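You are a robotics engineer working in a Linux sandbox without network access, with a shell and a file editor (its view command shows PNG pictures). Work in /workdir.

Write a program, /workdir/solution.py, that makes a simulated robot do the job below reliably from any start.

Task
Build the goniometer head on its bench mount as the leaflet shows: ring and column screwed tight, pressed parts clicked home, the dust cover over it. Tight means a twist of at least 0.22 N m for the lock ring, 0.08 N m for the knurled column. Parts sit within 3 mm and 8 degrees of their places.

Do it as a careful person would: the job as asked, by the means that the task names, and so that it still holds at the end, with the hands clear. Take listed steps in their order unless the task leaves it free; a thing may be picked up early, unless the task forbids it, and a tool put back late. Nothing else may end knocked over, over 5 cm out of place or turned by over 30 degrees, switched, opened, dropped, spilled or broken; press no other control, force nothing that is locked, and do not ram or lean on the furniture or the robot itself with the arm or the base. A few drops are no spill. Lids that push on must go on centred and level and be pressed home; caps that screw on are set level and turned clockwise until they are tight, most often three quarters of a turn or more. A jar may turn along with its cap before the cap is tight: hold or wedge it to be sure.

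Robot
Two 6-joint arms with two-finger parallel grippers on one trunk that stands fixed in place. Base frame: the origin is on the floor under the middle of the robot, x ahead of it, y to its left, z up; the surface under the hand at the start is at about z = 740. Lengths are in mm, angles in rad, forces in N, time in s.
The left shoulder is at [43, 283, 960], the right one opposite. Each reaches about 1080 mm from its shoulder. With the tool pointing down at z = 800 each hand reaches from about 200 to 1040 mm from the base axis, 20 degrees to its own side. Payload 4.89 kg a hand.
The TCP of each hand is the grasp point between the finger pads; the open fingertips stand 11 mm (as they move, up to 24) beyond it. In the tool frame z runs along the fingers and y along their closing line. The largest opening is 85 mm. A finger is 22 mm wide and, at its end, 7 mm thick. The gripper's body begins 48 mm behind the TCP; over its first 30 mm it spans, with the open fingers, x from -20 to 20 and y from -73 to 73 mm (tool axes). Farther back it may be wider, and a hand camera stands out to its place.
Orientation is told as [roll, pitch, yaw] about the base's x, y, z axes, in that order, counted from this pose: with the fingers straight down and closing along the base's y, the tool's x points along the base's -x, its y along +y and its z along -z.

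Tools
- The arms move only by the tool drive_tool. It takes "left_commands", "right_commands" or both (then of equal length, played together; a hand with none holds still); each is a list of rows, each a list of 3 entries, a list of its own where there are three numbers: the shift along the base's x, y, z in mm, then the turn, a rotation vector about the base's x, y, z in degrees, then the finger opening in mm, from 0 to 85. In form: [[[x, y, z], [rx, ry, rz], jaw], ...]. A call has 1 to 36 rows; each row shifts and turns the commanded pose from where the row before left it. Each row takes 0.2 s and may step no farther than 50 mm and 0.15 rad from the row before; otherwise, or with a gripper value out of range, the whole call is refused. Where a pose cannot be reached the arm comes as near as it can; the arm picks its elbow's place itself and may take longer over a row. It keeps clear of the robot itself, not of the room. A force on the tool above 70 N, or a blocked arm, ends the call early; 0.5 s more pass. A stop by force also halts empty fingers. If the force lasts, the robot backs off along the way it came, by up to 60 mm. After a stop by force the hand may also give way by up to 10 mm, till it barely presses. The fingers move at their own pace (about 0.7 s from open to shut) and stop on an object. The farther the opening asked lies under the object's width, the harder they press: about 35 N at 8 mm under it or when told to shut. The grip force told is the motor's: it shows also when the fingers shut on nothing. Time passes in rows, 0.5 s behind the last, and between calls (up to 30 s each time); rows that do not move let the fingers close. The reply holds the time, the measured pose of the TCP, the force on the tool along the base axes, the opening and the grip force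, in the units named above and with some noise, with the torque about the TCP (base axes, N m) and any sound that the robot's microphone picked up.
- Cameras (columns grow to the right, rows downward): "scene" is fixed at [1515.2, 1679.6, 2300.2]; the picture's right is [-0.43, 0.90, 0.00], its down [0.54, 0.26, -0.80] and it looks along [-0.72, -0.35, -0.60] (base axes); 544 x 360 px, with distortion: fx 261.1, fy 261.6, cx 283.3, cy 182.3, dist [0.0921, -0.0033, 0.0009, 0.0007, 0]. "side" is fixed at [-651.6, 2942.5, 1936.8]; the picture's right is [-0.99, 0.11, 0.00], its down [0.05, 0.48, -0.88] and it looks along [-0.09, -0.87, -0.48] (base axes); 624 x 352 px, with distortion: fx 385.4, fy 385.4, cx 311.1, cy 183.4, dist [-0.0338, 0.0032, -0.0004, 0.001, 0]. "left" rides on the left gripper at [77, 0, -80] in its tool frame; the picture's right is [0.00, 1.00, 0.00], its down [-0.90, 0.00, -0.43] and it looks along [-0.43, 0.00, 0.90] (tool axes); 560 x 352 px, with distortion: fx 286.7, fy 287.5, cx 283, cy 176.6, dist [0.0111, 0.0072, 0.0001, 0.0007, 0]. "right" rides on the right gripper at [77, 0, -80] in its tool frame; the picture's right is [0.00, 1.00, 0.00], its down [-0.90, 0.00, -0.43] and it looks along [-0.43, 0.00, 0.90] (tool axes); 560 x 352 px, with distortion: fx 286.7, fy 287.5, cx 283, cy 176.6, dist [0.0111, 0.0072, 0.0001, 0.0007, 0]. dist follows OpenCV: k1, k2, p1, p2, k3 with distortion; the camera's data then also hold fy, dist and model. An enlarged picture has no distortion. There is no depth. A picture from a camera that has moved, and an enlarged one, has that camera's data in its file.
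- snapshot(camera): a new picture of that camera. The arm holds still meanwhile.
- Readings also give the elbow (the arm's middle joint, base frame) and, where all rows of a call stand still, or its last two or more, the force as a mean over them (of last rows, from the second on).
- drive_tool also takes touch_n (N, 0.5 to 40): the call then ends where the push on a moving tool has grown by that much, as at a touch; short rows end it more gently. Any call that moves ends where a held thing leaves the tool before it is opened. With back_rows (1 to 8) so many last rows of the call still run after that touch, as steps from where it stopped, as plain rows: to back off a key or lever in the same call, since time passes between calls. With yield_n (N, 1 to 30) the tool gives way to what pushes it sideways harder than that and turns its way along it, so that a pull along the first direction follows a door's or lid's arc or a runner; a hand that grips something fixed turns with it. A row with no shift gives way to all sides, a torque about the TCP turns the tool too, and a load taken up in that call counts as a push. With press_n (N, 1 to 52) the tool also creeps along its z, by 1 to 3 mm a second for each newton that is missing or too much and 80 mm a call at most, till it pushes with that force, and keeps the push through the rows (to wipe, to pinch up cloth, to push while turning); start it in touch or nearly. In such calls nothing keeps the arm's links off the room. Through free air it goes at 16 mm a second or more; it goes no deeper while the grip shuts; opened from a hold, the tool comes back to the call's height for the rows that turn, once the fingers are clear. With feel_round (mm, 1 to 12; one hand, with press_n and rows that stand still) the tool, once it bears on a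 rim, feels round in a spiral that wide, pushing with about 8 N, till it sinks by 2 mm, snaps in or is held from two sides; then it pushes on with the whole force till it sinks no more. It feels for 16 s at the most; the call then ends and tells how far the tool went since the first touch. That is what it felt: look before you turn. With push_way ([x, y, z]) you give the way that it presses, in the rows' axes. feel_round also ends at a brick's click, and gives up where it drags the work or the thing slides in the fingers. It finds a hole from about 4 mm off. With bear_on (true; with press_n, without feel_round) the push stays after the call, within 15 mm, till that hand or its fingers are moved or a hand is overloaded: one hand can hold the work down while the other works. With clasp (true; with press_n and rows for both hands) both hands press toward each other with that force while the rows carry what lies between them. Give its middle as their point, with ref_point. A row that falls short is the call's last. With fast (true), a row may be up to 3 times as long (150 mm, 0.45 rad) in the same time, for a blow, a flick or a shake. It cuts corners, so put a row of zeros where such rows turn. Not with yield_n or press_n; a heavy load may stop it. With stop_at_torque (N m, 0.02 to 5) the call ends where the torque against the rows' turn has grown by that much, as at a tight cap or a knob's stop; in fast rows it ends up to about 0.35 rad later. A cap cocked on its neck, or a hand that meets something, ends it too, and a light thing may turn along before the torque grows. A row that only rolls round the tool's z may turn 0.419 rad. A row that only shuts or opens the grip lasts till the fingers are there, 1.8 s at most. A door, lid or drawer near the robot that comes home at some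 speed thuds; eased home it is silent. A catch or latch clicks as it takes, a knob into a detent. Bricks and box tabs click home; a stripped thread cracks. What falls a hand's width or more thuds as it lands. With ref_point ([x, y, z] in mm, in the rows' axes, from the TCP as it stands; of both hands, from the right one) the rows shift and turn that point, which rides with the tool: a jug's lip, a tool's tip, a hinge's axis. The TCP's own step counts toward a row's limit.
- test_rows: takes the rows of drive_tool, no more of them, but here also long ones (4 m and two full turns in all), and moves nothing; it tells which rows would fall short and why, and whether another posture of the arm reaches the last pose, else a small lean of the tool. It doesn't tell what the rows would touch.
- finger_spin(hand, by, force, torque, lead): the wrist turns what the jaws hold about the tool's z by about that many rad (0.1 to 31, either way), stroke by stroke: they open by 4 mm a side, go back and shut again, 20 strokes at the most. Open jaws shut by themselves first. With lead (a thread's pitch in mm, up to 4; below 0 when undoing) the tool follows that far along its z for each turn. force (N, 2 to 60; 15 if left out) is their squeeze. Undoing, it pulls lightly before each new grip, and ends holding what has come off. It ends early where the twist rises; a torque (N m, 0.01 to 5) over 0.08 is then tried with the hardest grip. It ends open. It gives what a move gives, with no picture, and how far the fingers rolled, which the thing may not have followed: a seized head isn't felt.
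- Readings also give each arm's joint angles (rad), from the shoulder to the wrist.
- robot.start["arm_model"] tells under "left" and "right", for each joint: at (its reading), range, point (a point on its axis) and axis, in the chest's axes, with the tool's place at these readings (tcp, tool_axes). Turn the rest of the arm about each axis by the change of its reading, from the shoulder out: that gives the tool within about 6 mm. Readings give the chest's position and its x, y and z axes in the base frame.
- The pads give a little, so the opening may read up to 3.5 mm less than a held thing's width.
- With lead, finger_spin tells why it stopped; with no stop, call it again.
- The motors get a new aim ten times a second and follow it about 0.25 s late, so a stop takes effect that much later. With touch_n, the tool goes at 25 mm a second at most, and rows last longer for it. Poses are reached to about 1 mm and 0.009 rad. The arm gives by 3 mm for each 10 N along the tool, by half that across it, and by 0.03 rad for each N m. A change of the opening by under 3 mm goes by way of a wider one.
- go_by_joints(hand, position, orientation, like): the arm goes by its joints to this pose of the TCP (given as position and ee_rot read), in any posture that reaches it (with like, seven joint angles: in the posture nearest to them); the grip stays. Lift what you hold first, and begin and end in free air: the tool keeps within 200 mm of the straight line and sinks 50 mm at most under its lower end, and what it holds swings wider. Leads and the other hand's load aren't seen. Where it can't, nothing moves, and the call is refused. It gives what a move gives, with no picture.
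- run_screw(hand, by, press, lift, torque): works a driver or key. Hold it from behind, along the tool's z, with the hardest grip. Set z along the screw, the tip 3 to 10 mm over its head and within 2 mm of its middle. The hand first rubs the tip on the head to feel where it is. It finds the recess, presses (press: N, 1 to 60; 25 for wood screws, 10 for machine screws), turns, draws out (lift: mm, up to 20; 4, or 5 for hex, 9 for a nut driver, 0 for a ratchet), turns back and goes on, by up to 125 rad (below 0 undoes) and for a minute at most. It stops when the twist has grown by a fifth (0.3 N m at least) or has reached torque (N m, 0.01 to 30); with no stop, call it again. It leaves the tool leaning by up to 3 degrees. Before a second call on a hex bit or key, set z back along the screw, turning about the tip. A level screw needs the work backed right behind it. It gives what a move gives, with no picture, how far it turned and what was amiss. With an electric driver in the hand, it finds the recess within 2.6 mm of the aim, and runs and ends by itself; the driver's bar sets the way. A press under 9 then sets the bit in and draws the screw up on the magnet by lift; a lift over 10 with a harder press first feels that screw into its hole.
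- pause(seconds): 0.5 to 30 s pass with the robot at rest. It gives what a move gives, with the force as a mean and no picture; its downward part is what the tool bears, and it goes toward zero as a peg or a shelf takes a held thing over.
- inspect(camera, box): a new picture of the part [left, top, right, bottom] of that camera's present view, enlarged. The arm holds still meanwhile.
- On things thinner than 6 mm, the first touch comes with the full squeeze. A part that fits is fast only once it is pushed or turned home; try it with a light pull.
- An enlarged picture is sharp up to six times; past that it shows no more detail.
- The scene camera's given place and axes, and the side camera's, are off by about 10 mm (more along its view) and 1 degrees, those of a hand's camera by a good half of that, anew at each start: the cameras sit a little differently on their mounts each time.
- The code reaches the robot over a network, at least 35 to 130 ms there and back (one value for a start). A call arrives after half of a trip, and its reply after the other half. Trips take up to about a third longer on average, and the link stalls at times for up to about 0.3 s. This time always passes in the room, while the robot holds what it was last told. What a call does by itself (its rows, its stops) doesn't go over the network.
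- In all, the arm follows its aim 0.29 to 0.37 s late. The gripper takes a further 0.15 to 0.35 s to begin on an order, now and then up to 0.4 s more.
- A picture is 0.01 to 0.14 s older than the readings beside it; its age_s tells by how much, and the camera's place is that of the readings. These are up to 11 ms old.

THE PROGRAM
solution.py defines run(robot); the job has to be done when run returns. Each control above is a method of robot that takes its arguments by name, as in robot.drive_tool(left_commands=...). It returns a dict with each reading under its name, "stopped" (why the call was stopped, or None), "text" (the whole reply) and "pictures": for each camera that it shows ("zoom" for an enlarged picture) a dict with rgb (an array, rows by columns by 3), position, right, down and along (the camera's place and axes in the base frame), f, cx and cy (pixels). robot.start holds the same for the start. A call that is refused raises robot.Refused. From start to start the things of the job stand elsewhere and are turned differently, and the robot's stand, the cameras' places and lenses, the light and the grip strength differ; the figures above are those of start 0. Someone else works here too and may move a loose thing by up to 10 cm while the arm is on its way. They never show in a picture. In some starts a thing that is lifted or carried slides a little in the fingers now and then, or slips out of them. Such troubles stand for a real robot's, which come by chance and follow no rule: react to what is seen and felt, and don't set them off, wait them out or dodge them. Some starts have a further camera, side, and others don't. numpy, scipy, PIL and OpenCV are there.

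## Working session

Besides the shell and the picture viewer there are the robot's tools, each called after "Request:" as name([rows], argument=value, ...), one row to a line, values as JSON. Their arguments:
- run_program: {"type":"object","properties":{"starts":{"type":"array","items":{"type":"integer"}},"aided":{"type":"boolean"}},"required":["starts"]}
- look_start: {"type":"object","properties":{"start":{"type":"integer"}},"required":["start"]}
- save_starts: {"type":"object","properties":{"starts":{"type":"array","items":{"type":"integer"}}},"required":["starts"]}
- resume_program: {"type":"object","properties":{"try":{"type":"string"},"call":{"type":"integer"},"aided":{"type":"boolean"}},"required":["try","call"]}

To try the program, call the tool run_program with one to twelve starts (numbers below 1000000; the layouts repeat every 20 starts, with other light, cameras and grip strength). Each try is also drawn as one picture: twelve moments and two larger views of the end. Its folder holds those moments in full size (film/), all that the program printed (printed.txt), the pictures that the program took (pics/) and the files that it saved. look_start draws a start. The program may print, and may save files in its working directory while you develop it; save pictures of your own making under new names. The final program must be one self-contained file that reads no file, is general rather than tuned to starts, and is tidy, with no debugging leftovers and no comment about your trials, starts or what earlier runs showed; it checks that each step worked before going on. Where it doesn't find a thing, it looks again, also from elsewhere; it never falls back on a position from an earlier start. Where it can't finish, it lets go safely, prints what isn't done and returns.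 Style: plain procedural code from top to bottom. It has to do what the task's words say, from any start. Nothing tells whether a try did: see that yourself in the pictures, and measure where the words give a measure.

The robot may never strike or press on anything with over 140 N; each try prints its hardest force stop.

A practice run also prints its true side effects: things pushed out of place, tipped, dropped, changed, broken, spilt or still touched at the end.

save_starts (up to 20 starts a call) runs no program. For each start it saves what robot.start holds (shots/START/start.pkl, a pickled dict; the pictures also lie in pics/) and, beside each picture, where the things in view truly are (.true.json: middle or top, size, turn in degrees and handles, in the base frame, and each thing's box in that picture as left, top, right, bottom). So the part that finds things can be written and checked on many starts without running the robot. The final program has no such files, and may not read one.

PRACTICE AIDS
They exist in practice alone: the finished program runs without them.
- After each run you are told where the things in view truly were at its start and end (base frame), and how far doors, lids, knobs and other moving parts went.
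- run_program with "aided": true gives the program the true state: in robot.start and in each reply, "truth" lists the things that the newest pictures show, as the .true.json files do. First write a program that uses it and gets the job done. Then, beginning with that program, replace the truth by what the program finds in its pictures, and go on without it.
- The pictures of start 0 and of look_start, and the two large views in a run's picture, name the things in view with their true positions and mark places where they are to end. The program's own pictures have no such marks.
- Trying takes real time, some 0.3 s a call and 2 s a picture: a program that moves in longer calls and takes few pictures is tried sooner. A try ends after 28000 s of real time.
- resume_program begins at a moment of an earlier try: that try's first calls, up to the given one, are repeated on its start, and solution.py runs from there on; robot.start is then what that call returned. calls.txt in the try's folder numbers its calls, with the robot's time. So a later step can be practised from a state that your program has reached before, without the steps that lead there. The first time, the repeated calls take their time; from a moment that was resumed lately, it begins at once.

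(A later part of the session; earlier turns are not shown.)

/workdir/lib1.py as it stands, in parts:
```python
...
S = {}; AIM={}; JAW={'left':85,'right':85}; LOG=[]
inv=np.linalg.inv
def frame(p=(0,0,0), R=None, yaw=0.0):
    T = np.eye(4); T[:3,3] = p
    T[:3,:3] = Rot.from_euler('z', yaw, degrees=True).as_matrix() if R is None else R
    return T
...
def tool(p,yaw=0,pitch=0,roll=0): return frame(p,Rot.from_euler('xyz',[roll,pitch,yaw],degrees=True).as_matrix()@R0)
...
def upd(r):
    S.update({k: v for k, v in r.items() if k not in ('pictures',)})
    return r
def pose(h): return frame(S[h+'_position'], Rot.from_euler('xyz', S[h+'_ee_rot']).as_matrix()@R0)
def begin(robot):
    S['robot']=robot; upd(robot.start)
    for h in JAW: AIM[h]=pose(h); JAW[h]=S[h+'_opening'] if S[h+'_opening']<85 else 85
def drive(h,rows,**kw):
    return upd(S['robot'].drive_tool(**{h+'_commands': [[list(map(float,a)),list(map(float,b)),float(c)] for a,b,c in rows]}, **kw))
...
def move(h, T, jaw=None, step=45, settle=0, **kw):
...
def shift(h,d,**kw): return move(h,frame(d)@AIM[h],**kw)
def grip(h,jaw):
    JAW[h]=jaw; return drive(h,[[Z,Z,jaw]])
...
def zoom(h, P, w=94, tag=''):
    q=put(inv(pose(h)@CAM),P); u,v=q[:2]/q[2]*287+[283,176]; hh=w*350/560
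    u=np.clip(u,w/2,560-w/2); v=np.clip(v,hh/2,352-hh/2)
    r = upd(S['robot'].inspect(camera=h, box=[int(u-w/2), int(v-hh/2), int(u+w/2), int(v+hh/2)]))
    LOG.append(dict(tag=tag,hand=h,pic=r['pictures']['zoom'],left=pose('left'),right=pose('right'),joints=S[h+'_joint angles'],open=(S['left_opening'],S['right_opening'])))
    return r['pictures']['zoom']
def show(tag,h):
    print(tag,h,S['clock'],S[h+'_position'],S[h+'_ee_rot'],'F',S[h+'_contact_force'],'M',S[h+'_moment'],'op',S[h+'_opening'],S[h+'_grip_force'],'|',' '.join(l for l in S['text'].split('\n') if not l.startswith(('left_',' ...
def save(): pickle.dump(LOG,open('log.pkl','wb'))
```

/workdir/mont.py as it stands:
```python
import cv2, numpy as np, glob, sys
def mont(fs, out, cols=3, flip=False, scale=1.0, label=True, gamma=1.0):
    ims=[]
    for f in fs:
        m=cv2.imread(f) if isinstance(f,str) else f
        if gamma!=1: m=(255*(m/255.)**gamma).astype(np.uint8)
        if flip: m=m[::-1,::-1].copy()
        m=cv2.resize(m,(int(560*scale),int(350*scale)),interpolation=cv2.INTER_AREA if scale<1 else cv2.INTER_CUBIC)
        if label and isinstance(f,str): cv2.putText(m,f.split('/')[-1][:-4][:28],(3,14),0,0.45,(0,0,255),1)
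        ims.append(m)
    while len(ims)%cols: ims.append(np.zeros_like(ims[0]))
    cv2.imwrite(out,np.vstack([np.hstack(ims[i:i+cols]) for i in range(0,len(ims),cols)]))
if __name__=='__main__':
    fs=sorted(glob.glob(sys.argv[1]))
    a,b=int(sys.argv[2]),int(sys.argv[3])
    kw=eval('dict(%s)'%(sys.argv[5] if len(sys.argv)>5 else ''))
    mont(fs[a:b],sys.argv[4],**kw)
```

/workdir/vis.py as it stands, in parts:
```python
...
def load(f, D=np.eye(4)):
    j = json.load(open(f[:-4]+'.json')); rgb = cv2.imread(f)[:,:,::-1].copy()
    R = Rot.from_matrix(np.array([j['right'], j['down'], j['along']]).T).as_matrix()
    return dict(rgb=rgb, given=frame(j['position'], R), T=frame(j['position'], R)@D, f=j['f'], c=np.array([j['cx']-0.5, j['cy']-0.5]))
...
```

```bash
cd /workdir && time python3 dims.py rail lower upper 2>&1 | cut -c1-170
```

```text
rail [0.55 0.58 0.55 0.5  0.87 0.58 0.72 0.74 0.48]
  L [-15. -20.   0.] [-15.  30.   0.] n 49 s 0.163 good 0.81 d [-0.01 -0.   -0.  ]
  L [ 15. -20.   0.] [-15. -20.   0.] n 30 s 0.133 good 0.79 d [-0.    0.    0.05]
  L [15. 30.  0.] [-15.  30.   0.] n 210 s 0.051 good 0.36 d [-0.   -0.03  0.  ]
  L [ 15. -20.   0.] [15. 30.  0.] n 240 s 0.163 good 0.62 d [-0.04 -0.    0.01]
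  L [15. 30.  7.] [15. 30.  0.] n 63 s 0.070 good 0.37 d [ 0.05 -0.01  0.  ]
  L [-15.  30.   7.] [-15.  30.   0.] n 49 s 0.051 good 0.45 d [0.11 0.06 0.  ]
  L [15. 30.  7.] [-15.  30.   7.] n 212 s 0.106 good 0.52 d [-0.    0.02  0.01]
  L [ 15. -20.   0.] [ 15. -20.   7.] n 28 s 0.165 good 0.69 d [-0.06  0.01  0.  ]
  L [15. 30.  7.] [ 15. -20.   7.] n 272 s 0.149 good 0.75 d [ 0.02  0.   -0.03]
  L [-15. -20.   7.] [-15.  30.   7.] n 226 s 0.325 good 0.83 d [-0.02  0.   -0.15]
  L [-15. -20.   7.] [ 15. -20.   7.] n 60 s 0.450 good 0.87 d [-0.  0. -0.]
  L [ 15. -20.   7.] [-15. -20.   7.] n 60 s 0.450 good 0.87 d [-0.  0. -0.]
  L [ 15. -15.   7.] [-15. -15.   7.] n 104 s 0.100 good 0.54 d [0.   0.01 0.  ]
  L [ 15. -20.   7.] [ 15. -15.   7.] n 21 s 0.246 good 0.78 d [-0.04  0.   -0.07]
  L [ 15. -15.  14.] [ 15. -15.   7.] n 56 s 0.264 good 0.61 d [-0.04  0.45  0.  ]
  L [-15. -15.  14.] [-15. -15.   7.] n 43 s 0.172 good 0.76 d [ 0.01  0.01 -0.  ]
  L [ 15. -15.  14.] [-15. -15.  14.] n 181 s 0.531 good 0.74 d [ 0.   -0.11 -0.19]
  L [ 15. -20.   7.] [ 15. -20.  14.] n 30 s 0.148 good 0.74 d [-0.02 -0.02  0.  ]
  L [ 15. -15.  14.] [ 15. -20.  14.] n 35 s 0.168 good 0.59 d [ 0.05 -0.   -0.16]
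  L [-15. -20.  14.] [-15. -15.  14.] n 26 s 0.135 good 0.76 d [-0.02  0.    0.15]
  L [-15. -20.  14.] [ 15. -20.  14.] n 180 s 0.158 good 0.57 d [ 0.   -0.41  0.09]
  L [  7.5 -15.   12. ] [ -7.5 -15.   12. ] n 75 s 0.185 good 0.87 d [-0.    0.14  0.1 ]
  L [ 7.5 10.  12. ] [  7.5 -15.   12. ] n 145 s 0.194 good 0.63 d [-0.55  0.    0.03]
  L [-7.5 10.  12. ] [ -7.5 -15.   12. ] n 125 s 0.279 good 0.92 d [0.48 0.   0.08]
  L [ 7.5 10.  12. ] [-7.5 10.  12. ] n 90 s 0.010 good 0.29 d [0.   0.37 0.14]
  L [-4.5 15.  10. ] [-3. 15.  7.] n 18 s 0.122 good 0.50 d [-0.12 -0.14 -0.06]
  L [-4.5 15.  10. ] [-7.5 10.  12. ] n 36 s 0.286 good 0.36 d [ 0.04 -0.12 -0.23]
  L [ 4.5 15.  10. ] [ 7.5 10.  12. ] n 36 s 0.287 good 0.43 d [-0.23 -0.23 -0.25]
  L [ 4.5 15.  10. ] [-4.5 15.  10. ] n 54 s 0.259 good 0.50 d [-0.   -0.11 -0.04]
  L [ 3. 15.  7.] [-3. 15.  7.] n 36 s 0.214 good 0.56 d [-0.   -0.38  0.02]
  L [ 3. 15.  7.] [ 4.5 15.  10. ] n 18 s 0.112 good 0.46 d [-0.03 -0.24  0.01]
  C [ 0.  21.5  0. ] 2.1 7.0 n 94 s 0.249 good 0.43 d [-0.06  0.02]
  C [9.3 0.  0. ] 1.8 7.0 n 102 s 0.237 good 0.50 d [ 0.   -0.05]
  C [0. 0. 0.] 4.2 0.0 n 26 s 0.181 good 0.35 d [-0.12  0.92]
  C [9.3 0.  0. ] 1.8 0.0 n 16 s 0.078 good 0.22 d [-0.04  0.56]
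  C [ 0.  21.5  0. ] 2.1 0.0 n 16 s 0.104 good 0.44 d [-0.19  0.61]
lower [0.75 0.72 0.61 0.6  0.74 0.51 0.72 0.79 0.72]
  L [-30.   15.    5.2] [-30.  -15.    5.2] n 90 s 0.170 good 0.90 d [ 0.05  0.   -0.07]
  L [20.  15.   5.2] [-30.   15.    5.2] n 84 s 0.159 good 0.72 d [ 0.   -0.   -0.37]
  L [ 20.  -15.    5.2] [-30.  -15.    5.2] n 206 s 0.165 good 0.69 d [-0.    0.02 -0.04]
  L [20.  15.   5.2] [ 20.  -15.    5.2] n 94 s 0.086 good 0.70 d [-0.   -0.    0.09]
  L [ 20. -15.  12.] [ 20.  -15.    5.2] n 33 s 0.210 good 0.83 d [ 0.02 -0.11  0.  ]
  L [-30. -15.  12.] [-30.  -15.    5.2] n 48 s 0.197 good 0.65 d [ 0.01  0.03 -0.  ]
  L [ 20. -15.  12.] [-30. -15.  12.] n 287 s 0.185 good 0.63 d [ 0.   -0.06  0.04]
  L [20.  15.   5.2] [20. 15. 12.] n 30 s 0.210 good 0.59 d [ 0.1  -0.02  0.  ]
  L [ 20. -15.  12.] [20. 15. 12.] n 120 s 0.106 good 0.68 d [-0.08 -0.   -0.03]
  L [-30.  15.  12.] [-30.   15.    5.2] n 24 s 0.215 good 0.35 d [ 0.29 -0.02  0.  ]
  L [-30.  15.  12.] [-30. -15.  12.] n 210 s 0.043 good 0.51 d [0.01 0.   0.08]
  L [-30.  15.  12.] [20. 15. 12.] n 261 s 0.166 good 0.72 d [ 0.   -0.03  0.01]
  L [15. 15. 12.] [ 15. -15.  12.] n 42 s 0.115 good 0.46 d [-0.07  0.    0.09]
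  L [ 20. -15.  12.] [ 15. -15.  12.] n 25 s 0.157 good 0.63 d [ 0.    0.08 -0.14]
  L [20. 15. 12.] [ 20. -15.  12.] n 120 s 0.106 good 0.68 d [-0.08 -0.   -0.03]
  L [ 20. -15.  19.] [ 20. -15.  12.] n 42 s 0.180 good 0.88 d [ 0.04 -0.04 -0.  ]
  L [ 15. -15.  19.] [ 15. -15.  12.] n 50 s 0.172 good 0.67 d [-0.3   0.08 -0.  ]
  L [ 20. -15.  19.] [ 15. -15.  19.] n 35 s 0.226 good 0.74 d [0.   0.01 0.02]
  L [20. 15. 12.] [20. 15. 19.] n 33 s 0.214 good 0.73 d [ 0.15  0.07 -0.  ]
  L [ 20. -15.  19.] [20. 15. 19.] n 209 s 0.190 good 0.71 d [ 0.02 -0.   -0.01]
  L [15. 15. 19.] [15. 15. 12.] n 24 s 0.155 good 0.52 d [ 0.03  0.29 -0.  ]
  L [15. 15. 19.] [ 15. -15.  19.] n 209 s 0.196 good 0.58 d [ 0.06  0.   -0.09]
  L [15. 15. 19.] [20. 15. 19.] n 35 s 0.180 good 0.50 d [-0.    0.13 -0.22]
  L [15.  -7.5 17. ] [15.   7.5 17. ] n 45 s 0.301 good 0.89 d [ 0.07 -0.    0.15]
  L [-10.   -7.5  17. ] [15.  -7.5 17. ] n 139 s 0.248 good 0.52 d [0.   0.12 0.05]
  L [-10.    7.5  17. ] [15.   7.5 17. ] n 146 s 0.160 good 0.23 d [-0.   -0.13 -0.07]
  L [-10.   -7.5  17. ] [-10.    7.5  17. ] n 94 s 0.027 good 0.26 d [ 0.22 -0.   -0.17]
  L [-10.  -5.  12.] [15. -5. 12.] n 41 s 0.685 good 0.81 d [0.   0.07 0.15]
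  L [-15.   -4.5  15. ] [-10.   -7.5  17. ] n 36 s 0.193 good 0.28 d [-0.14 -0.04  0.29]
  L [-15.    4.5  15. ] [-10.    7.5  17. ] n 36 s 0.053 good 0.24 d [-0.08 -0.07  0.31]
  L [-15.    4.5  15. ] [-15.   -4.5  15. ] n 54 s 0.039 good 0.41 d [-0.04  0.   -0.16]
  C [-21.5   0.    0. ] 2.1 12.0 n 108 s 0.163 good 0.26 d [-0.06 -0.09]
  L [  5.2 -15.    0. ] [ 5.2 15.   0. ] n 34 s 0.259 good 0.89 d [-0.64 -0.    0.59]
  L [ 20. -15.   0.] [  5.2 -15.    0. ] n 82 s 0.313 good 0.63 d [0.   0.04 0.21]
  L [20. 15.  0.] [ 5.2 15.   0. ] n 28 s 0.129 good 0.93 d [-0.   -0.01  0.04]
  L [ 20. -15.   0.] [20. 15.  0.] n 124 s 0.306 good 0.82 d [0.09 0.   0.07]
  L [20.  15.   5.2] [20. 15.  0.] n 25 s 0.119 good 0.42 d [ 0.05 -0.1   0.  ]
  L [20.  15.   5.2] [ 7.8 15.   5.2] n 24 s 0.170 good 0.86 d [-0.    0.01 -0.32]
  L [ 20. -15.   0.] [ 20.  -15.    5.2] n 20 s 0.208 good 0.55 d [ 0.03 -0.1   0.  ]
  L [20.  15.   5.2] [ 20.  -15.    5.2] n 94 s 0.086 good 0.70 d [-0.   -0.    0.09]
  L [  7.8 -15.    5.2] [  5.2 -15.    0. ] n 17 s 0.108 good 0.43 d [-0.35 -0.11  0.17]
  L [  7.8 -15.    5.2] [ 7.8 15.   5.2] n 30 s 0.093 good 0.61 d [ 0.06  0.   -0.05]
  L [  7.8 -15.    5.2] [ 20.  -15.    5.2] n 60 s 0.136 good 0.71 d [-0.    0.14 -0.08]
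  L [ -5.2 -15.    0. ] [-5.2 15.   0. ] n 35 s 0.305 good 0.79 d [-0.03  0.    0.44]
  L [-30. -15.   0.] [ -5.2 -15.    0. ] n 117 s 0.220 good 0.65 d [0.   0.03 0.18]
  L [-5.2 15.   0. ] [-30.  15.   0.] n 53 s 0.113 good 0.79 d [-0.    0.03  0.17]
  L [-30. -15.   0.] [-30.  15.   0.] n 90 s 0.303 good 0.66 d [ 0.02 -0.    0.21]
  L [-30.   15.    5.2] [-30.  15.   0.] n 20 s 0.080 good 0.49 d [-0.02  0.    0.  ]
  L [-30.   15.    5.2] [-7.8 15.   5.2] n 39 s 0.132 good 0.76 d [ 0.    0.01 -0.16]
  L [-30. -15.   0.] [-30.  -15.    5.2] n 40 s 0.190 good 0.69 d [-0.02 -0.03  0.  ]
  L [-30.   15.    5.2] [-30.  -15.    5.2] n 90 s 0.170 good 0.90 d [ 0.05  0.   -0.07]
  L [ -7.8 -15.    5.2] [ -5.2 -15.    0. ] n 15 s 0.168 good 0.70 d [0.29 0.05 0.14]
  L [ -7.8 -15.    5.2] [-30.  -15.    5.2] n 85 s 0.163 good 0.83 d [-0.   -0.01 -0.03]
upper [0.93 0.58 0.57 0.87 0.77 0.55 0.64 0.74 0.78]
  L [-15.   15.    5.2] [-15.  -15.    5.2] n 120 s 0.248 good 0.54 d [0.03 0.   0.04]
  L [15.  15.   5.2] [-15.   15.    5.2] n 29 s 0.134 good 0.75 d [-0.   -0.32  0.11]
  L [ 15.  -15.    5.2] [-15.  -15.    5.2] n 100 s 0.193 good 0.79 d [-0.   -0.   -0.06]
  L [15.  15.   5.2] [ 15.  -15.    5.2] n 127 s 0.286 good 0.69 d [-0.04  0.    0.03]
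  L [ 15. -15.  12.] [ 15.  -15.    5.2] n 27 s 0.156 good 0.55 d [-0.07 -0.07  0.  ]
  L [-15. -15.  12.] [-15.  -15.    5.2] n 36 s 0.183 good 0.48 d [-0.16 -0.1   0.  ]
  L [ 15. -15.  12.] [-15. -15.  12.] n 137 s 0.260 good 0.63 d [-0.    0.   -0.05]
  L [15.  15.   5.2] [15. 15. 12.] n 13 s 0.174 good 0.78 d [-0.02 -0.    0.  ]
  L [ 15. -15.  12.] [15. 15. 12.] n 203 s 0.300 good 0.84 d [ 0.04  0.   -0.04]
  L [-15.  15.  12.] [-15.   15.    5.2] n 36 s 0.195 good 0.49 d [ 0.06 -0.08 -0.  ]
  L [-15.  15.  12.] [-15. -15.  12.] n 208 s 0.322 good 0.77 d [ 0.   -0.   -0.04]
  L [-15.  15.  12.] [15. 15. 12.] n 180 s 0.209 good 0.67 d [-0.    0.08 -0.19]
  L [-15.  15.   0.] [-15.    5.2   0. ] n 36 s 0.329 good 0.70 d [-0.07  0.    0.07]
  L [15. 15.  0.] [-15.  15.   0.] n 55 s 0.240 good 0.80 d [ 0.    0.08 -0.24]
  L [15.   5.2  0. ] [-15.    5.2   0. ] n 45 s 0.271 good 0.67 d [-0.   -0.49  0.15]
  L [15. 15.  0.] [15.   5.2  0. ] n 41 s 0.331 good 0.67 d [0.01 0.   0.02]
  L [15.   7.8  5.2] [15.   5.2  0. ] n 20 s 0.182 good 0.48 d [-0.03  0.07 -0.03]
  L [-15.    7.8   5.2] [-15.    5.2   0. ] n 25 s 0.279 good 0.63 d [-0.03 -0.3   0.15]
  L [15.   7.8  5.2] [15.  15.   5.2] n 26 s 0.253 good 0.83 d [-0.02  0.    0.01]
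  L [-15.   15.    5.2] [-15.  15.   0.] n 30 s 0.183 good 0.52 d [-0.02  0.03 -0.  ]
  L [-15.   15.    5.2] [-15.    7.8   5.2] n 28 s 0.192 good 0.81 d [ 0.07  0.   -0.11]
  L [-15.   15.    5.2] [15.  15.   5.2] n 29 s 0.134 good 0.75 d [-0.   -0.32  0.11]
  L [-15. -15.   0.] [-15.   -5.2   0. ] n 36 s 0.276 good 0.63 d [-0.06 -0.    0.05]
  L [ 15. -15.   0.] [-15. -15.   0.] n 154 s 0.301 good 0.75 d [-0.   -0.01  0.03]
  L [15.  -5.2  0. ] [-15.   -5.2   0. ] n 35 s 0.252 good 0.67 d [0.   0.14 0.02]
  L [ 15. -15.   0.] [15.  -5.2  0. ] n 40 s 0.301 good 0.71 d [ 0.01  0.   -0.01]
  L [15.  -7.8  5.2] [15.  -5.2  0. ] n 20 s 0.195 good 0.47 d [-0.03  0.2   0.1 ]
  L [-15.   -7.8   5.2] [-15.   -5.2   0. ] n 20 s 0.264 good 0.66 d [0.06 0.15 0.08]
  L [ 15. -15.   0.] [ 15.  -15.    5.2] n 20 s 0.217 good 0.70 d [0.02 0.04 0.  ]
  L [15.  -7.8  5.2] [ 15.  -15.    5.2] n 26 s 0.199 good 0.92 d [-0.01  0.    0.11]
  L [-15.  -15.    5.2] [-15. -15.   0.] n 29 s 0.244 good 0.44 d [-0.08 -0.06 -0.  ]
  L [-15.  -15.    5.2] [-15.   -7.8   5.2] n 28 s 0.148 good 0.68 d [ 0.03  0.   -0.12]
  L [-15.  -15.    5.2] [ 15.  -15.    5.2] n 100 s 0.193 good 0.79 d [-0.   -0.   -0.06]
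  C [0. 0. 0.] 2.9 12.0 n 61 s 0.131 good 0.48 d [-0.04  0.09]
  C [0. 0. 0.] 2.9 19.3 n 104 s 0.160 good 0.31 d [ 0.06 -0.25]
  C [0. 0. 0.] 2.2 20.0 n 106 s 0.171 good 0.34 d [-0.03  0.17]
  S [0. 0. 0.] 2.9 12.0 2.9 19.3 n 77 s 0.260 good 0.44 d [-0.02 -0.  ]
real	0m14.944s
user	0m13.751s
sys	0m0.988s
```

View /workdir/start0/pics/000_right.png

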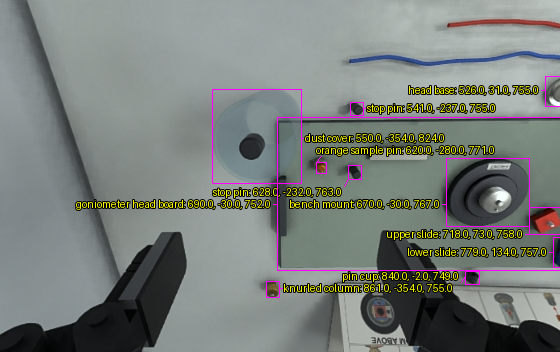

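View /workdir/v/a.png

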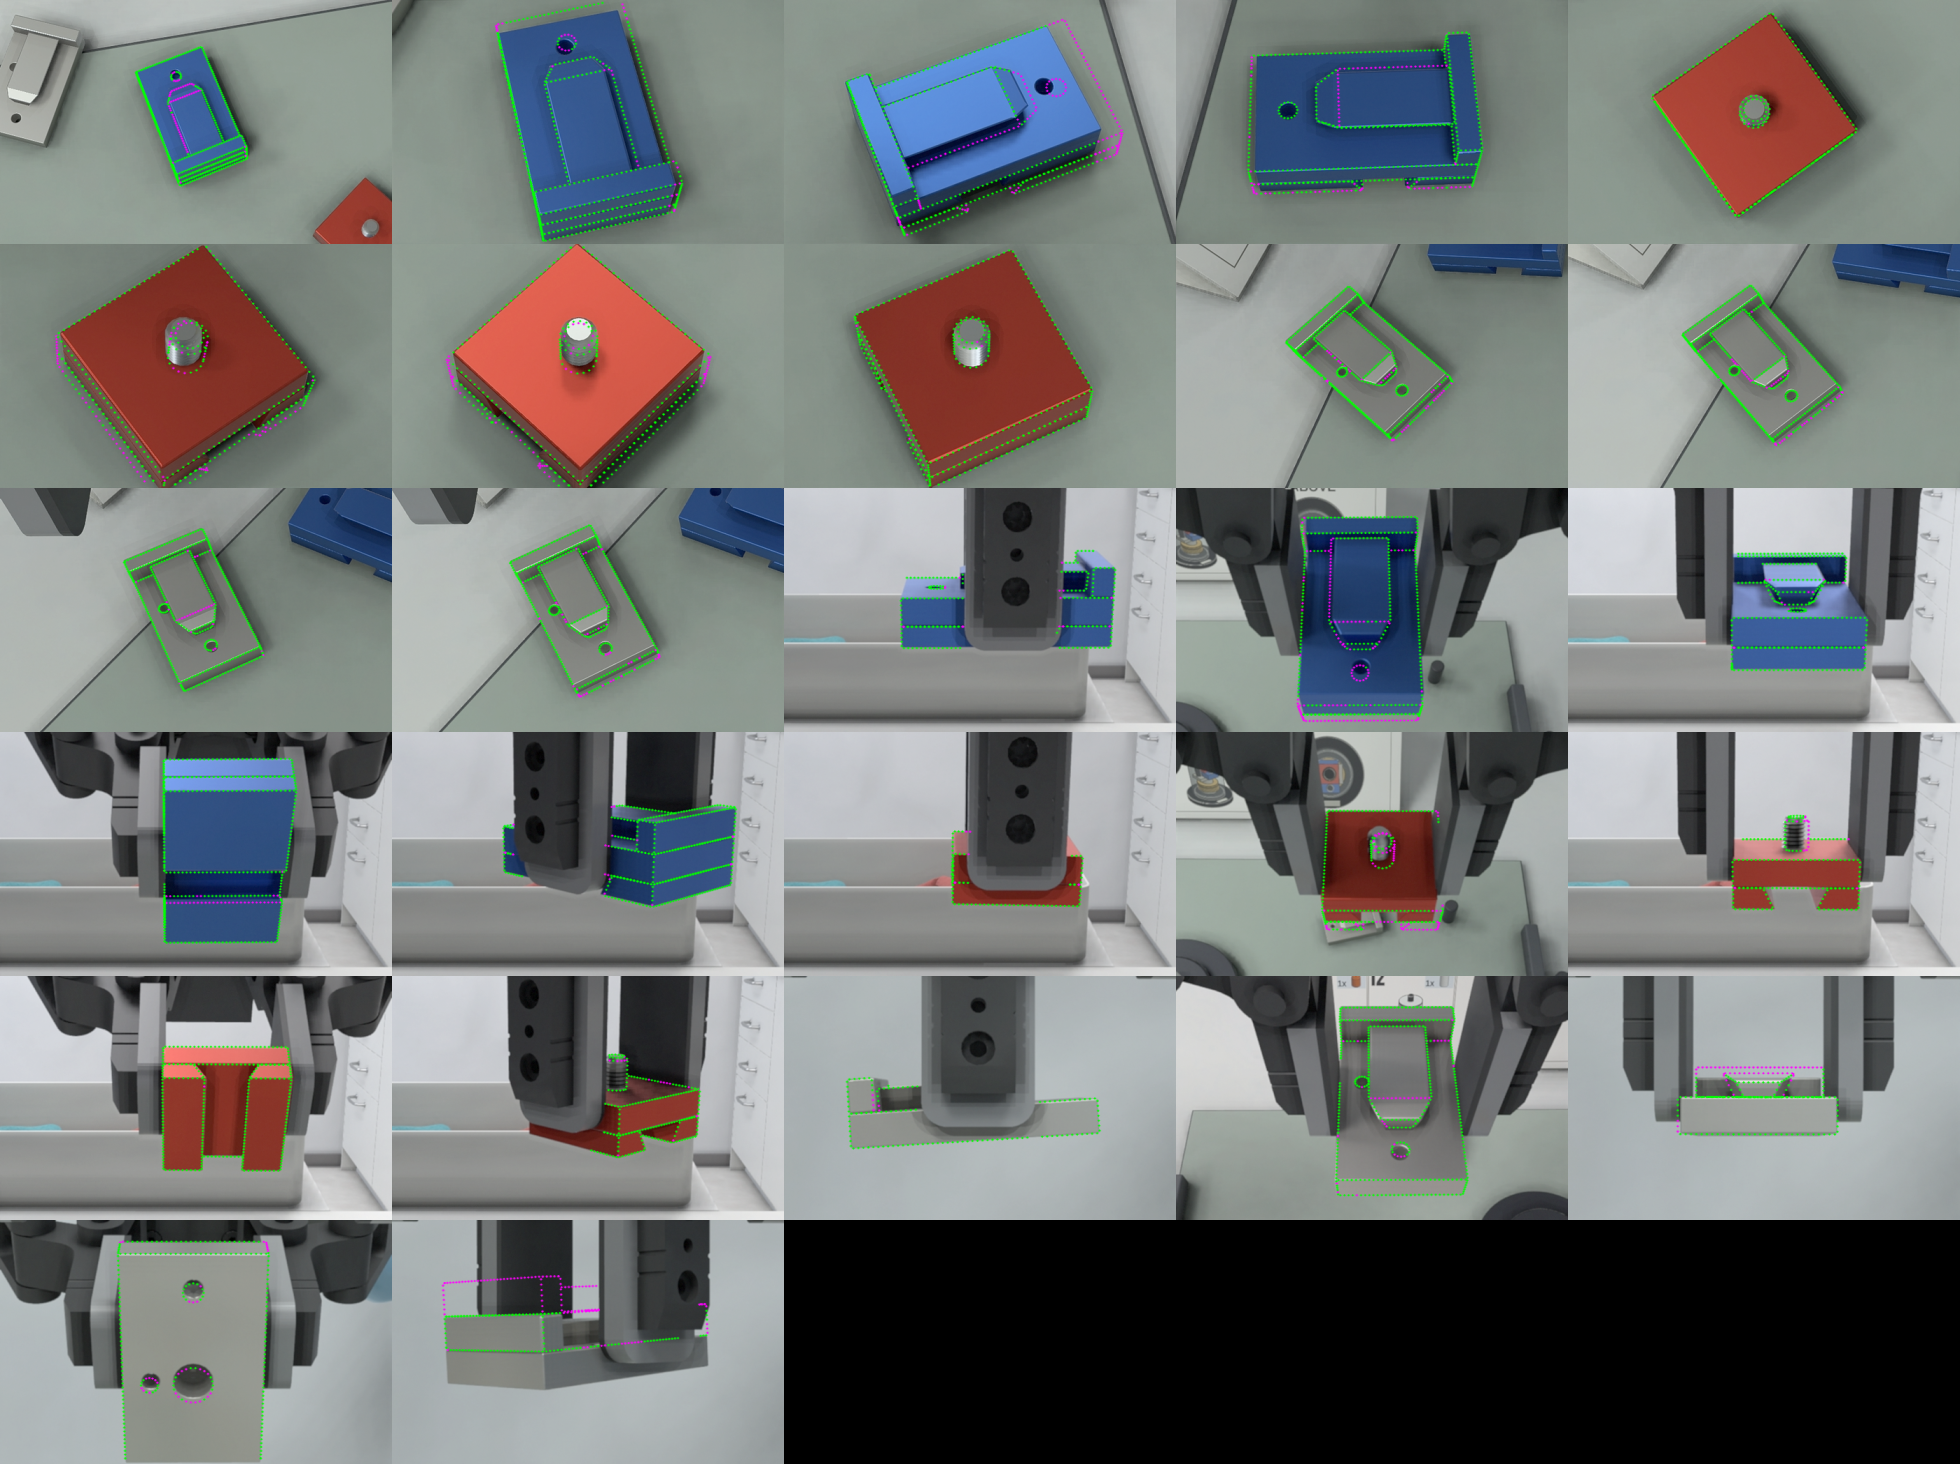

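```bash
cd /workdir && cat > lay.py <<'EOF'
import json,glob,sys
def truth(k):
    T={}
    for f in sorted(glob.glob(f'shots/{k}/pics/*.true.json')):
        j=json.load(open(f)); j=j if isinstance(j,list) else j.get('things',j)
        for t in j: T[(t['name'],tuple(t['centre']))]=t
    return list(T.values())
if __name__=='__main__':
    for k in range(20):
        print(k,' '.join('%s(%d,%d,%d%s%s)'%(t['name'].split()[-1][:4] if 'slide' not in t['name'] and 'sample' not in t['name'] else t['name'][:3],*t['centre'][:2],t['foot_top_z'][0],',y%d'%t['yaw'] if t['name'] in('head base','rail plate','lower slide','upper slide') else '',',T%d'%t['tilt'] if t.get('tilt') else '') for t in sorted(truth(k),key=lambda t:t['name']) if 'board' not in t['name'] and 'leaflet' not in t['name']))
EOF
python3 lay.py; python3 -c "
from lay import *
for t in truth(2): print(t)" | cut -c1-330
```

```text
0 moun(670,-30,748) cove(550,-354,738,T7) base(526,31,740,y156) colu(861,-354,740) ring(681,221,748) low(779,134,748,y102) ora(620,-280,760) cup(840,-2,738,T90) plat(806,199,748,y-25) pin(541,-237,740) pin(628,-232,748) upp(718,73,748,y125)
1 moun(570,20,748) cove(708,-294,738,T8) base(598,173,748,y119) ring(596,255,748) low(519,268,748,y47) ora(520,-230,760) cup(485,1,748) plat(681,-96,748,y81) pin(538,208,748) pin(649,18,748)
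2 moun(570,-30,748) cove(663,-249,748) base(708,-108,748,y56) colu(754,-370,740) ring(469,36,748) low(615,127,748,y-90) ora(520,-280,760) cup(650,77,748) plat(711,18,748,y159) upp(568,62,748,y-40)
3 moun(570,20,748) cove(425,-225,739,T7) base(715,-120,748,y93) colu(690,-319,740) ring(689,136,748) low(453,127,740,y-45,T14) ora(520,-230,760) plat(528,195,748,y-9) pin(694,-54,748) upp(448,-17,740,y167,T17)
4 moun(570,-30,748) cove(377,-258,740) base(448,164,738,y59,T18) colu(715,-7,748) ring(684,121,748) low(576,176,748,y-5) ora(520,-280,760) plat(457,1,740,y176,T17) pin(711,47,748) pin(470,-359,740) upp(659,-100,748,y-24)
5 moun(620,-30,748) cove(719,-255,748) base(604,-155,748,y-88) colu(681,-153,748) ring(744,15,748) low(555,192,748,y-112) ora(570,-280,760) cup(432,-136,740) plat(478,-80,740,y-10) pin(721,135,748) pin(699,-117,748) upp(738,268,748,y137)
6 moun(620,-30,748) cove(732,-189,748) base(769,219,748,y-116) ring(610,73,748) low(565,156,748,y90) ora(570,-280,760) cup(670,-362,740) plat(498,224,740,y-139,T12) pin(495,-227,739,T90) pin(790,-82,738,T90)
7 moun(570,-30,748) cove(617,-258,748) base(666,22,748,y30) colu(596,143,748) ring(473,261,748) low(398,-136,740,y-66) ora(520,-280,760) cup(738,-26,736,T90) plat(418,-7,740,y106) pin(555,-367,740) upp(533,179,748,y68)
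8 moun(570,20,748) cove(349,-219,740) base(389,161,740,y7) colu(543,-148,748) ring(488,207,748) low(689,94,748,y-93) ora(520,-230,760) cup(508,-211,748) plat(645,-126,748,y-76) pin(587,-302,740) pin(650,-213,748) upp(551,266,748,y-17)
9 moun(670,20,748) cove(854,-281,739,T7) base(662,151,748,y-112) colu(620,-284,748) ring(706,288,748) low(773,147,748,y-140) ora(620,-230,760) cup(804,5,748) plat(777,255,748,y-71) pin(614,115,748) pin(573,-308,739,T90) upp(582,327,748,y125)
10 moun(670,20,748) cove(536,-150,738,T9) base(780,88,748,y-110) colu(579,-315,740) ring(520,125,740) low(684,273,748,y-121) ora(620,-230,760) cup(725,-95,748) plat(544,293,740,y-90) pin(760,211,748) pin(679,-329,740) upp(670,-121,748,y163)
11 moun(670,-30,748) cove(705,-236,748) base(817,-41,748,y-97) colu(598,-365,740) ring(728,218,748) low(574,-85,748,y136) ora(620,-280,760) cup(522,56,740) plat(815,259,748,y91) pin(782,-1,748) pin(511,-169,740) upp(766,119,748,y116)
12 moun(620,20,748) cove(426,-95,740) base(707,309,748,y42) colu(637,220,748) ring(549,117,748) low(379,244,740,y29) ora(570,-230,760) cup(589,-315,740) plat(464,0,740,y162) pin(551,-169,748) pin(635,159,748) upp(466,104,740,y-48)
13 moun(620,20,748) cove(694,-350,740) base(713,82,748,y105) colu(768,-240,748) ring(649,187,748) low(498,267,740,y-151,T13) ora(570,-230,760) cup(499,-191,740) plat(503,-84,740,y-11,T14) pin(625,-135,748) upp(684,-97,748,y156)
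14 moun(620,-80,748) cove(786,-342,740,T12) base(742,12,748,y6) colu(792,-217,734,T82) ring(528,102,748) low(755,237,740,y113,T17) ora(570,-330,760) cup(690,-283,748) plat(504,-260,740,y97,T21) pin(581,-232,748) pin(539,-109,748) upp(604,14,748,y95)
15 moun(570,-80,748) cove(698,-291,748) base(577,141,748,y23) colu(690,-212,748) ring(443,200,738,T12) low(710,-26,748,y38) cup(528,-268,748) plat(615,-230,748,y3) pin(627,-348,748) pin(451,-237,740) upp(468,37,748,y9)
16 moun(620,-30,748) cove(579,-407,740) base(594,164,748,y-169) colu(479,58,740) ring(673,186,748) low(749,243,748,y56) ora(570,-280,760) cup(518,37,748) plat(733,-123,748,y-75) pin(486,-105,739,T90)
17 moun(670,20,748) cove(789,-207,748) base(543,-73,740,y-91,T15) colu(707,-60,748) ring(789,121,748) low(588,342,740,y117,T13) ora(605,-130,756) cup(679,-234,748) plat(767,-73,748,y8) pin(518,-199,740) upp(600,110,748,y27)
18 moun(670,20,748) cove(781,-264,748) base(752,-121,748,y-8) colu(615,-308,740) ring(549,29,739,T14) low(581,316,748,y-70) ora(620,-230,760) plat(782,26,748,y-43) pin(653,-81,748) pin(851,-269,740) upp(471,143,740,y158)
19 moun(620,-30,748) cove(728,-172,748) base(721,39,748,y93) colu(690,-292,748) ring(715,265,748) low(512,219,748,y134) ora(570,-280,760) cup(768,-53,748) plat(625,187,748,y146) pin(494,-105,740) pin(542,-96,748) upp(591,-132,748,y153)
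{'name': 'head base', 'centre': [708.0, -108.0, 763.0], 'size': [36.0, 36.0, 30.0], 'yaw': 56.0, 'tilt': 0, 'foot_top_z': [748.0, 778.0]}
{'name': 'lower slide', 'centre': [615.0, 127.0, 757.0], 'size': [30.0, 50.0, 19.0], 'yaw': -90.0, 'tilt': 0, 'foot_top_z': [748.0, 767.0], 'box': [238, 102, 245, 107]}
{'name': 'upper slide', 'centre': [568.0, 62.0, 758.0], 'size': [30.0, 30.0, 20.0], 'yaw': -40.0, 'tilt': 0, 'foot_top_z': [748.0, 768.0]}
{'name': 'orange sample pin', 'centre': [520.0, -280.0, 771.0], 'size': [12.0, 12.0, 22.0], 'yaw': -90.0, 'tilt': 0, 'foot_top_z': [760.0, 781.0]}
{'name': 'dust cover', 'centre': [663.0, -249.0, 828.0], 'size': [78.0, 78.0, 160.0], 'yaw': -105.0, 'tilt': 0, 'foot_top_z': [748.0, 908.0], 'box': [257, 73, 268, 93]}
{'name': 'lock ring', 'centre': [469.0, 36.0, 756.0], 'size': [50.0, 50.0, 17.0], 'yaw': 0.0, 'tilt': 0, 'foot_top_z': [748.0, 765.0], 'box': [261, 102, 267, 107]}
{'name': 'rail plate', 'centre': [711.0, 18.0, 755.0], 'size': [50.0, 30.0, 14.0], 'yaw': 159.0, 'tilt': 0, 'foot_top_z': [748.0, 762.0]}
{'name': 'knurled column', 'centre': [754.0, -370.0, 755.0], 'size': [22.0, 22.0, 30.0], 'yaw': 166.0, 'tilt': 0, 'foot_top_z': [740.0, 770.0]}
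{'name': 'pin cup', 'centre': [650.0, 77.0, 755.0], 'size': [18.0, 18.0, 14.0], 'yaw': 1.0, 'tilt': 0, 'foot_top_z': [748.0, 762.0]}
{'name': 'bench mount', 'centre': [570.0, -30.0, 767.0], 'size': [110.0, 110.0, 38.0], 'yaw': -90.0, 'tilt': 0, 'foot_top_z': [748.0, 786.0], 'box': [251, 96, 264, 103]}
{'name': 'goniometer head board', 'centre': [590.0, -30.0, 752.0], 'size': [620.0, 260.0, 24.0], 'yaw': -90.0, 'tilt': 0, 'foot_top_z': [740.0, 764.0], 'box': [219, 87, 281, 117]}
{'name': 'goniometer head leaflet', 'centre': [857.0, -85.0, 873.0], 'size': [420.0, 193.0, 265.0], 'yaw': -90.0, 'tilt': 0, 'foot_top_z': [740.0, 1005.0], 'box': [209, 58, 257, 104]}
```

```bash
cd /workdir && cat > lib2.py <<'EOF'
def tip(w): return np.interp(w,[0,12,20,30,40,50,60,85],[23.9,24.3,24.1,23.5,22.3,20.7,18.8,10.8])
NAME={'base':'head base','ring':'lock ring','rail':'rail plate','lower':'lower slide','upper':'upper slide','pin':'stop pin','column':'knurled column','cup':'pin cup','sample':'orange sample pin','cover':'dust cover','mount':'bench mount'}
OFF={'rail':(0,5),'lower':(-5,0)}
def truth(n,k=0):
    t=[t for t in S['truth'] if t['name']==NAME[n]][k]; o=OFF.get(n,(0,0))
    return frame((*t['centre'][:2],t['foot_top_z'][0]),yaw=t['yaw']+90)@frame((-o[0],-o[1],0))
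def tell(cam='scene',names=None):
    upd(S['robot'].snapshot(camera=cam))
    for t in S['truth']:
        if names is None or t['name'] in [NAME[n] for n in names]: print('    T',t['name'],t['centre'],t['foot_top_z'],'yaw',t['yaw'],'tilt',t['tilt'],{k:v for k,v in t.items() if k not in('name','centre','foot_top_z','yaw','tilt','size','box')})
def park(h):
    s=1 if h=='left' else -1
    p=AIM[h][:3,3].copy(); p[2]=max(p[2],1000); move(h,frame(p,AIM[h][:3,:3])); move(h,tool((450,s*380,1050)))
def yaw_of(T): return np.degrees(np.arctan2(T[1,0],T[0,0]))
def pick(h,T,w,at,yaw,extra=14):
    G=T@tool((at[0],at[1],at[2]+tip(w)),yaw)
    up=G.copy(); up[2,3]=990
    move(h,up,jaw=w+extra); move(h,frame((0,0,30))@G); move(h,G,step=10,settle=3)
    P=pose(h)
    grip(h,max(0,w-9)); show('grip',h)
    H=inv(P)@T; nominal=inv(G)@T; H[1,3]=nominal[1,3]; H[:3,:3]=nominal[:3,:3]
    shift(h,(0,0,20),step=10); move(h,up)
    return H
def over(h,H,T,dz,settle=3):
    G=T@inv(H); up=G.copy(); up[2,3]=990
    move(h,up); move(h,frame((0,0,dz+20))@G); move(h,frame((0,0,dz))@G,step=10,settle=settle)
def part(h,H,T0): 
    T=inv(T0)@pose(h)@H; return np.r_[T[:3,3],np.degrees(Rot.from_matrix(T[:3,:3]).as_rotvec())]
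def brief(tag,h,H,T0):
    print(tag,'t%.1f'%S['clock'],part(h,H,T0),'F',S[h+'_contact_force'],'M',S[h+'_moment'],'op',S[h+'_opening'],S[h+'_grip_force'],'|',' '.join(l for l in S['text'].split('\n') if not l.startswith(('left_','right_','clock','chest','left joints','right joints'))))
def step(h,d,n=1,hold=3,**kw):
    r=drive(h,[[np.array(d)/n,Z,JAW[h]]]*n+[[Z,Z,JAW[h]]]*hold,**kw)
    AIM[h]=frame(d)@AIM[h]
    if r['stopped']: AIM[h]=pose(h)
def down(h,H,T,lim=30,dz=1.0,n=30):
    for i in range(n):
        step(h,(0,0,-dz)); brief(' dn',h,H,T)
        if S[h+'_contact_force'][2]>lim or S['stopped']: break
def release(h,w,extra=10):
    AIM[h]=pose(h) if False else AIM[h]
    grip(h,w+extra); shift(h,(0,0,30),step=10)
    p=AIM[h][:3,3].copy(); p[2]=990; move(h,frame(p,AIM[h][:3,:3]))
EOF
cat > e1.py <<'EOF'
def run(robot):
    begin(robot); tell(names=[])
    Mt=truth('mount'); tr={n:truth(n) for n in ('base','ring','rail','lower')}
    park('right'); h='left'
    T=Mt@frame((0,0,32)); y=yaw_of(tr['base']); g=-round(y/90)*90 ; g=(g+90)%180-90 if abs(g)>90 else g
    g=90 if abs(y)>135 else g
    print('base yaw',y,g)
    H=pick(h,tr['base'],26,(0,0,9),g)
    over(h,H,T,9); brief('over',h,H,T); zoom(h,T[:3,3],200)
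    down(h,H,T,35); zoom(h,T[:3,3],200)
    for i in range(12):
        step(h,(0,0,1.5)); brief(' up',h,H,T)
        if S[h+'_contact_force'][2]<-4 or part(h,H,T)[2]>3: break
    down(h,H,T,8,1.5)
    release(h,26); tell(names=['base'])
    T=Mt@frame((0,0,20)); R=frame(tr['ring'][:3,3])
    H=pick(h,R,50,(0,0,5),0)
    over(h,H,T,44); brief('over',h,H,T); move(h,frame((0,0,15))@T@inv(H),step=4,touch_n=4); brief('on',h,H,T)
    down(h,H,T,6); zoom(h,T[:3,3],240)
    tell(names=['ring'])
    for k in range(3):
        upd(robot.finger_spin(hand=h,by=15,force=15,torque=0.3,lead=1.0)); brief('spin',h,H,T); tell(names=['ring','base'])
        if S['stopped']: break
    AIM[h]=pose(h); JAW[h]=S[h+'_opening']
    release(h,50,12); zoom(h,T[:3,3],140)
    save()
EOF
cat lib1.py lib2.py e1.py > solution.py
```

```text
(no output)
```

Request:
run_program(starts=[19], aided=true)

```text
start 19: the program ran to its end; ended at 199 s after 110 calls; force stops 0; side effects: none; picture: runs/008_start19/film.png
truly, at the start (base frame, mm): head base middle [721.0, 39.0, 763.0], turned 93.0 degrees; lower slide middle [512.0, 219.0, 757.0], turned 134.0 degrees; upper slide middle [591.0, -132.0, 758.0], turned 153.0 degrees; orange sample pin middle [570.0, -280.0, 771.0], turned -90.0 degrees; dust cover middle [728.0, -172.0, 828.0], turned 118.0 degrees; lock ring middle [715.0, 265.0, 756.0], turned -11.0 degrees; rail plate middle [625.0, 187.0, 755.0], turned 146.0 degrees; stop pin middle [494.0, -105.0, 755.0], turned -75.0 degrees; stop pin middle [542.0, -96.0, 763.0], turned -38.0 degrees; knurled column middle [690.0, -292.0, 763.0], turned 30.0 degrees; pin cup middle [768.0, -53.0, 755.0], turned 123.0 degrees; bench mount middle [620.0, -30.0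, 767.0], turned -90.0 degrees; goniometer head board middle [640.0, -30.0, 752.0], turned -90.0 degrees; goniometer head leaflet middle [904.0, -48.0, 873.0], turned -92.0 degrees
truly, at the end (base frame, mm): head base middle [620.0, -29.0, 795.0], turned -104.0 degrees; lower slide middle [512.0, 219.0, 757.0], turned 134.0 degrees; upper slide middle [591.0, -132.0, 758.0], turned 153.0 degrees; orange sample pin middle [570.0, -280.0, 771.0], turned -90.0 degrees; dust cover middle [728.0, -172.0, 828.0], turned 118.0 degrees; lock ring middle [715.0, 269.0, 756.0], turned -7.0 degrees; rail plate middle [625.0, 187.0, 755.0], turned 146.0 degrees; stop pin middle [494.0, -105.0, 755.0], turned -75.0 degrees; stop pin middle [542.0, -96.0, 763.0], turned -38.0 degrees; knurled column middle [690.0, -292.0, 763.0], turned 30.0 degrees; pin cup middle [768.0, -53.0, 755.0], turned 123.0 degrees; bench mount middle [619.0, -29.0, 767.0], turned -104.0 degrees; goniometer head board middle [640.0, -30.0, 752.0], turned -90.0 degrees; goniometer head leaflet middle [904.0, -48.0, 873.0], turned -92.0 degrees
01] op 40.9 0.0 | 
 dn t135.3 [ 0.47 -0.5   3.79  0.   -0.23  0.23] F [0.8, -0.1, -0.6] M [0.02, -0.02, 0.0] op 40.9 0.2 | 
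 dn t136.8 [ 0.77 -0.4   2.69  0.   -0.23  0.23] F [0.3, -0.3, 0.9] M [0.0, 0.01, 0.02] op 40.9 0.1 | 
 dn t138.5 [ 0.27 -0.4   1.79  0.   -0.23  0.23] F [0.4, 0.2, 0.1] M [0.01, 0.01, 0.01] op 40.9 0.1 | 
 dn t140.0 [ 0.67 -0.5   0.69  0.   -0.23  0.23] F [-1.2, -0.1, -1.1] M [0.02, -0.01, -0.02] op 40.9 0.1 | 
 dn t141.6 [ 0.67 -0.5   0.69  0.   -0.23  0.23] F [-0.6, -0.8, 0.0] M [-0.04, -0.01, -0.03] op 40.9 0.1 | 
 dn t143.1 [ 0.57 -0.6  -0.91  0.   -0.23  0.23] F [0.0, 0.3, 0.3] M [0.0, -0.01, 0.0] op 40.9 0.0 | 
 dn t144.7 [ 0.47 -0.3  -2.21  0.   -0.23  0.23] F [0.0, -0.8, 0.1] M [0.02, -0.03, 0.01] op 40.9 0.1 | 
 dn t146.2 [ 0.47 -0.5  -3.01  0.   -0.23  0.23] F [0.0, -0.1, -0.2] M [-0.02, 0.04, 0.01] op 40.9 0.0 | 
 dn t147.7 [ 0.27 -0.5  -3.91  0.   -0.23  0.23] F [0.5, -0.3, 0.0] M [0.0, 0.0, -0.01] op 40.9 0.1 | 
 dn t149.2 [ 0.57 -0.5  -4.61  0.   -0.23  0.23] F [0.5, -0.5, 1.5] M [0.04, 0.0, -0.01] op 40.9 0.0 | 
 dn t150.8 [ 0.57 -0.5  -4.61  0.   -0.23  0.23] F [0.1, -0.5, 2.4] M [0.02, 0.05, -0.02] op 40.9 0.1 | 
 dn t152.3 [ 0.57 -0.5  -4.61  0.   -0.23  0.23] F [-0.8, 0.7, 4.8] M [0.02, 0.02, 0.01] op 40.9 0.3 | 
 dn t153.8 [ 0.58 -0.45 -4.71 -0.11 -0.23  0.23] F [-0.2, -1.2, 6.7] M [-0.01, 0.08, -0.01] op 41.6 1.2 | 
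    T lock ring [715.0, 269.0, 756.0] [748.0, 765.0] yaw -7.0 tilt 0 {}
spin t167.9 [  0.65  -0.02  -3.91  -0.13  -0.09 -20.  ] F [-0.2, -0.4, -0.4] M [0.0, 0.0, 0.0] op 54.2 0.0 | fingers rolled: 0.122 strokes: 2 stopped: the twist at the wrist rose to the torque asked for
    T head base [620.0, -30.0, 795.0] [780.0, 810.0] yaw -97.0 tilt 0 {}
    T lock ring [715.0, 269.0, 756.0] [748.0, 765.0] yaw -7.0 tilt 0 {}
spin t181.3 [  0.82   0.14  -3.91  -0.05  -0.23 -22.57] F [-0.3, -0.2, -0.4] M [0.0, -0.01, 0.02] op 54.1 0.0 | fingers rolled: 0.0 strokes: 2 stopped: the twist at the wrist rose to the torque asked for
    T head base [620.0, -29.0, 795.0] [780.0, 810.0] yaw -101.0 tilt 0 {}
    T lock ring [715.0, 269.0, 756.0] [748.0, 765.0] yaw -7.0 tilt 0 {}
spin t194.4 [  0.89   0.03  -3.71  -0.15  -0.14 -24.98] F [-0.8, -0.3, 0.3] M [0.0, -0.03, 0.0] op 54.1 0.0 | fingers rolled: 0.0 strokes: 2 stopped: the twist at the wrist rose to the torque asked for
    T head base [620.0, -29.0, 795.0] [780.0, 810.0] yaw -104.0 tilt 0 {}
    T lock ring [715.0, 269.0, 756.0] [748.0, 765.0] yaw -7.0 tilt 0 {}
```

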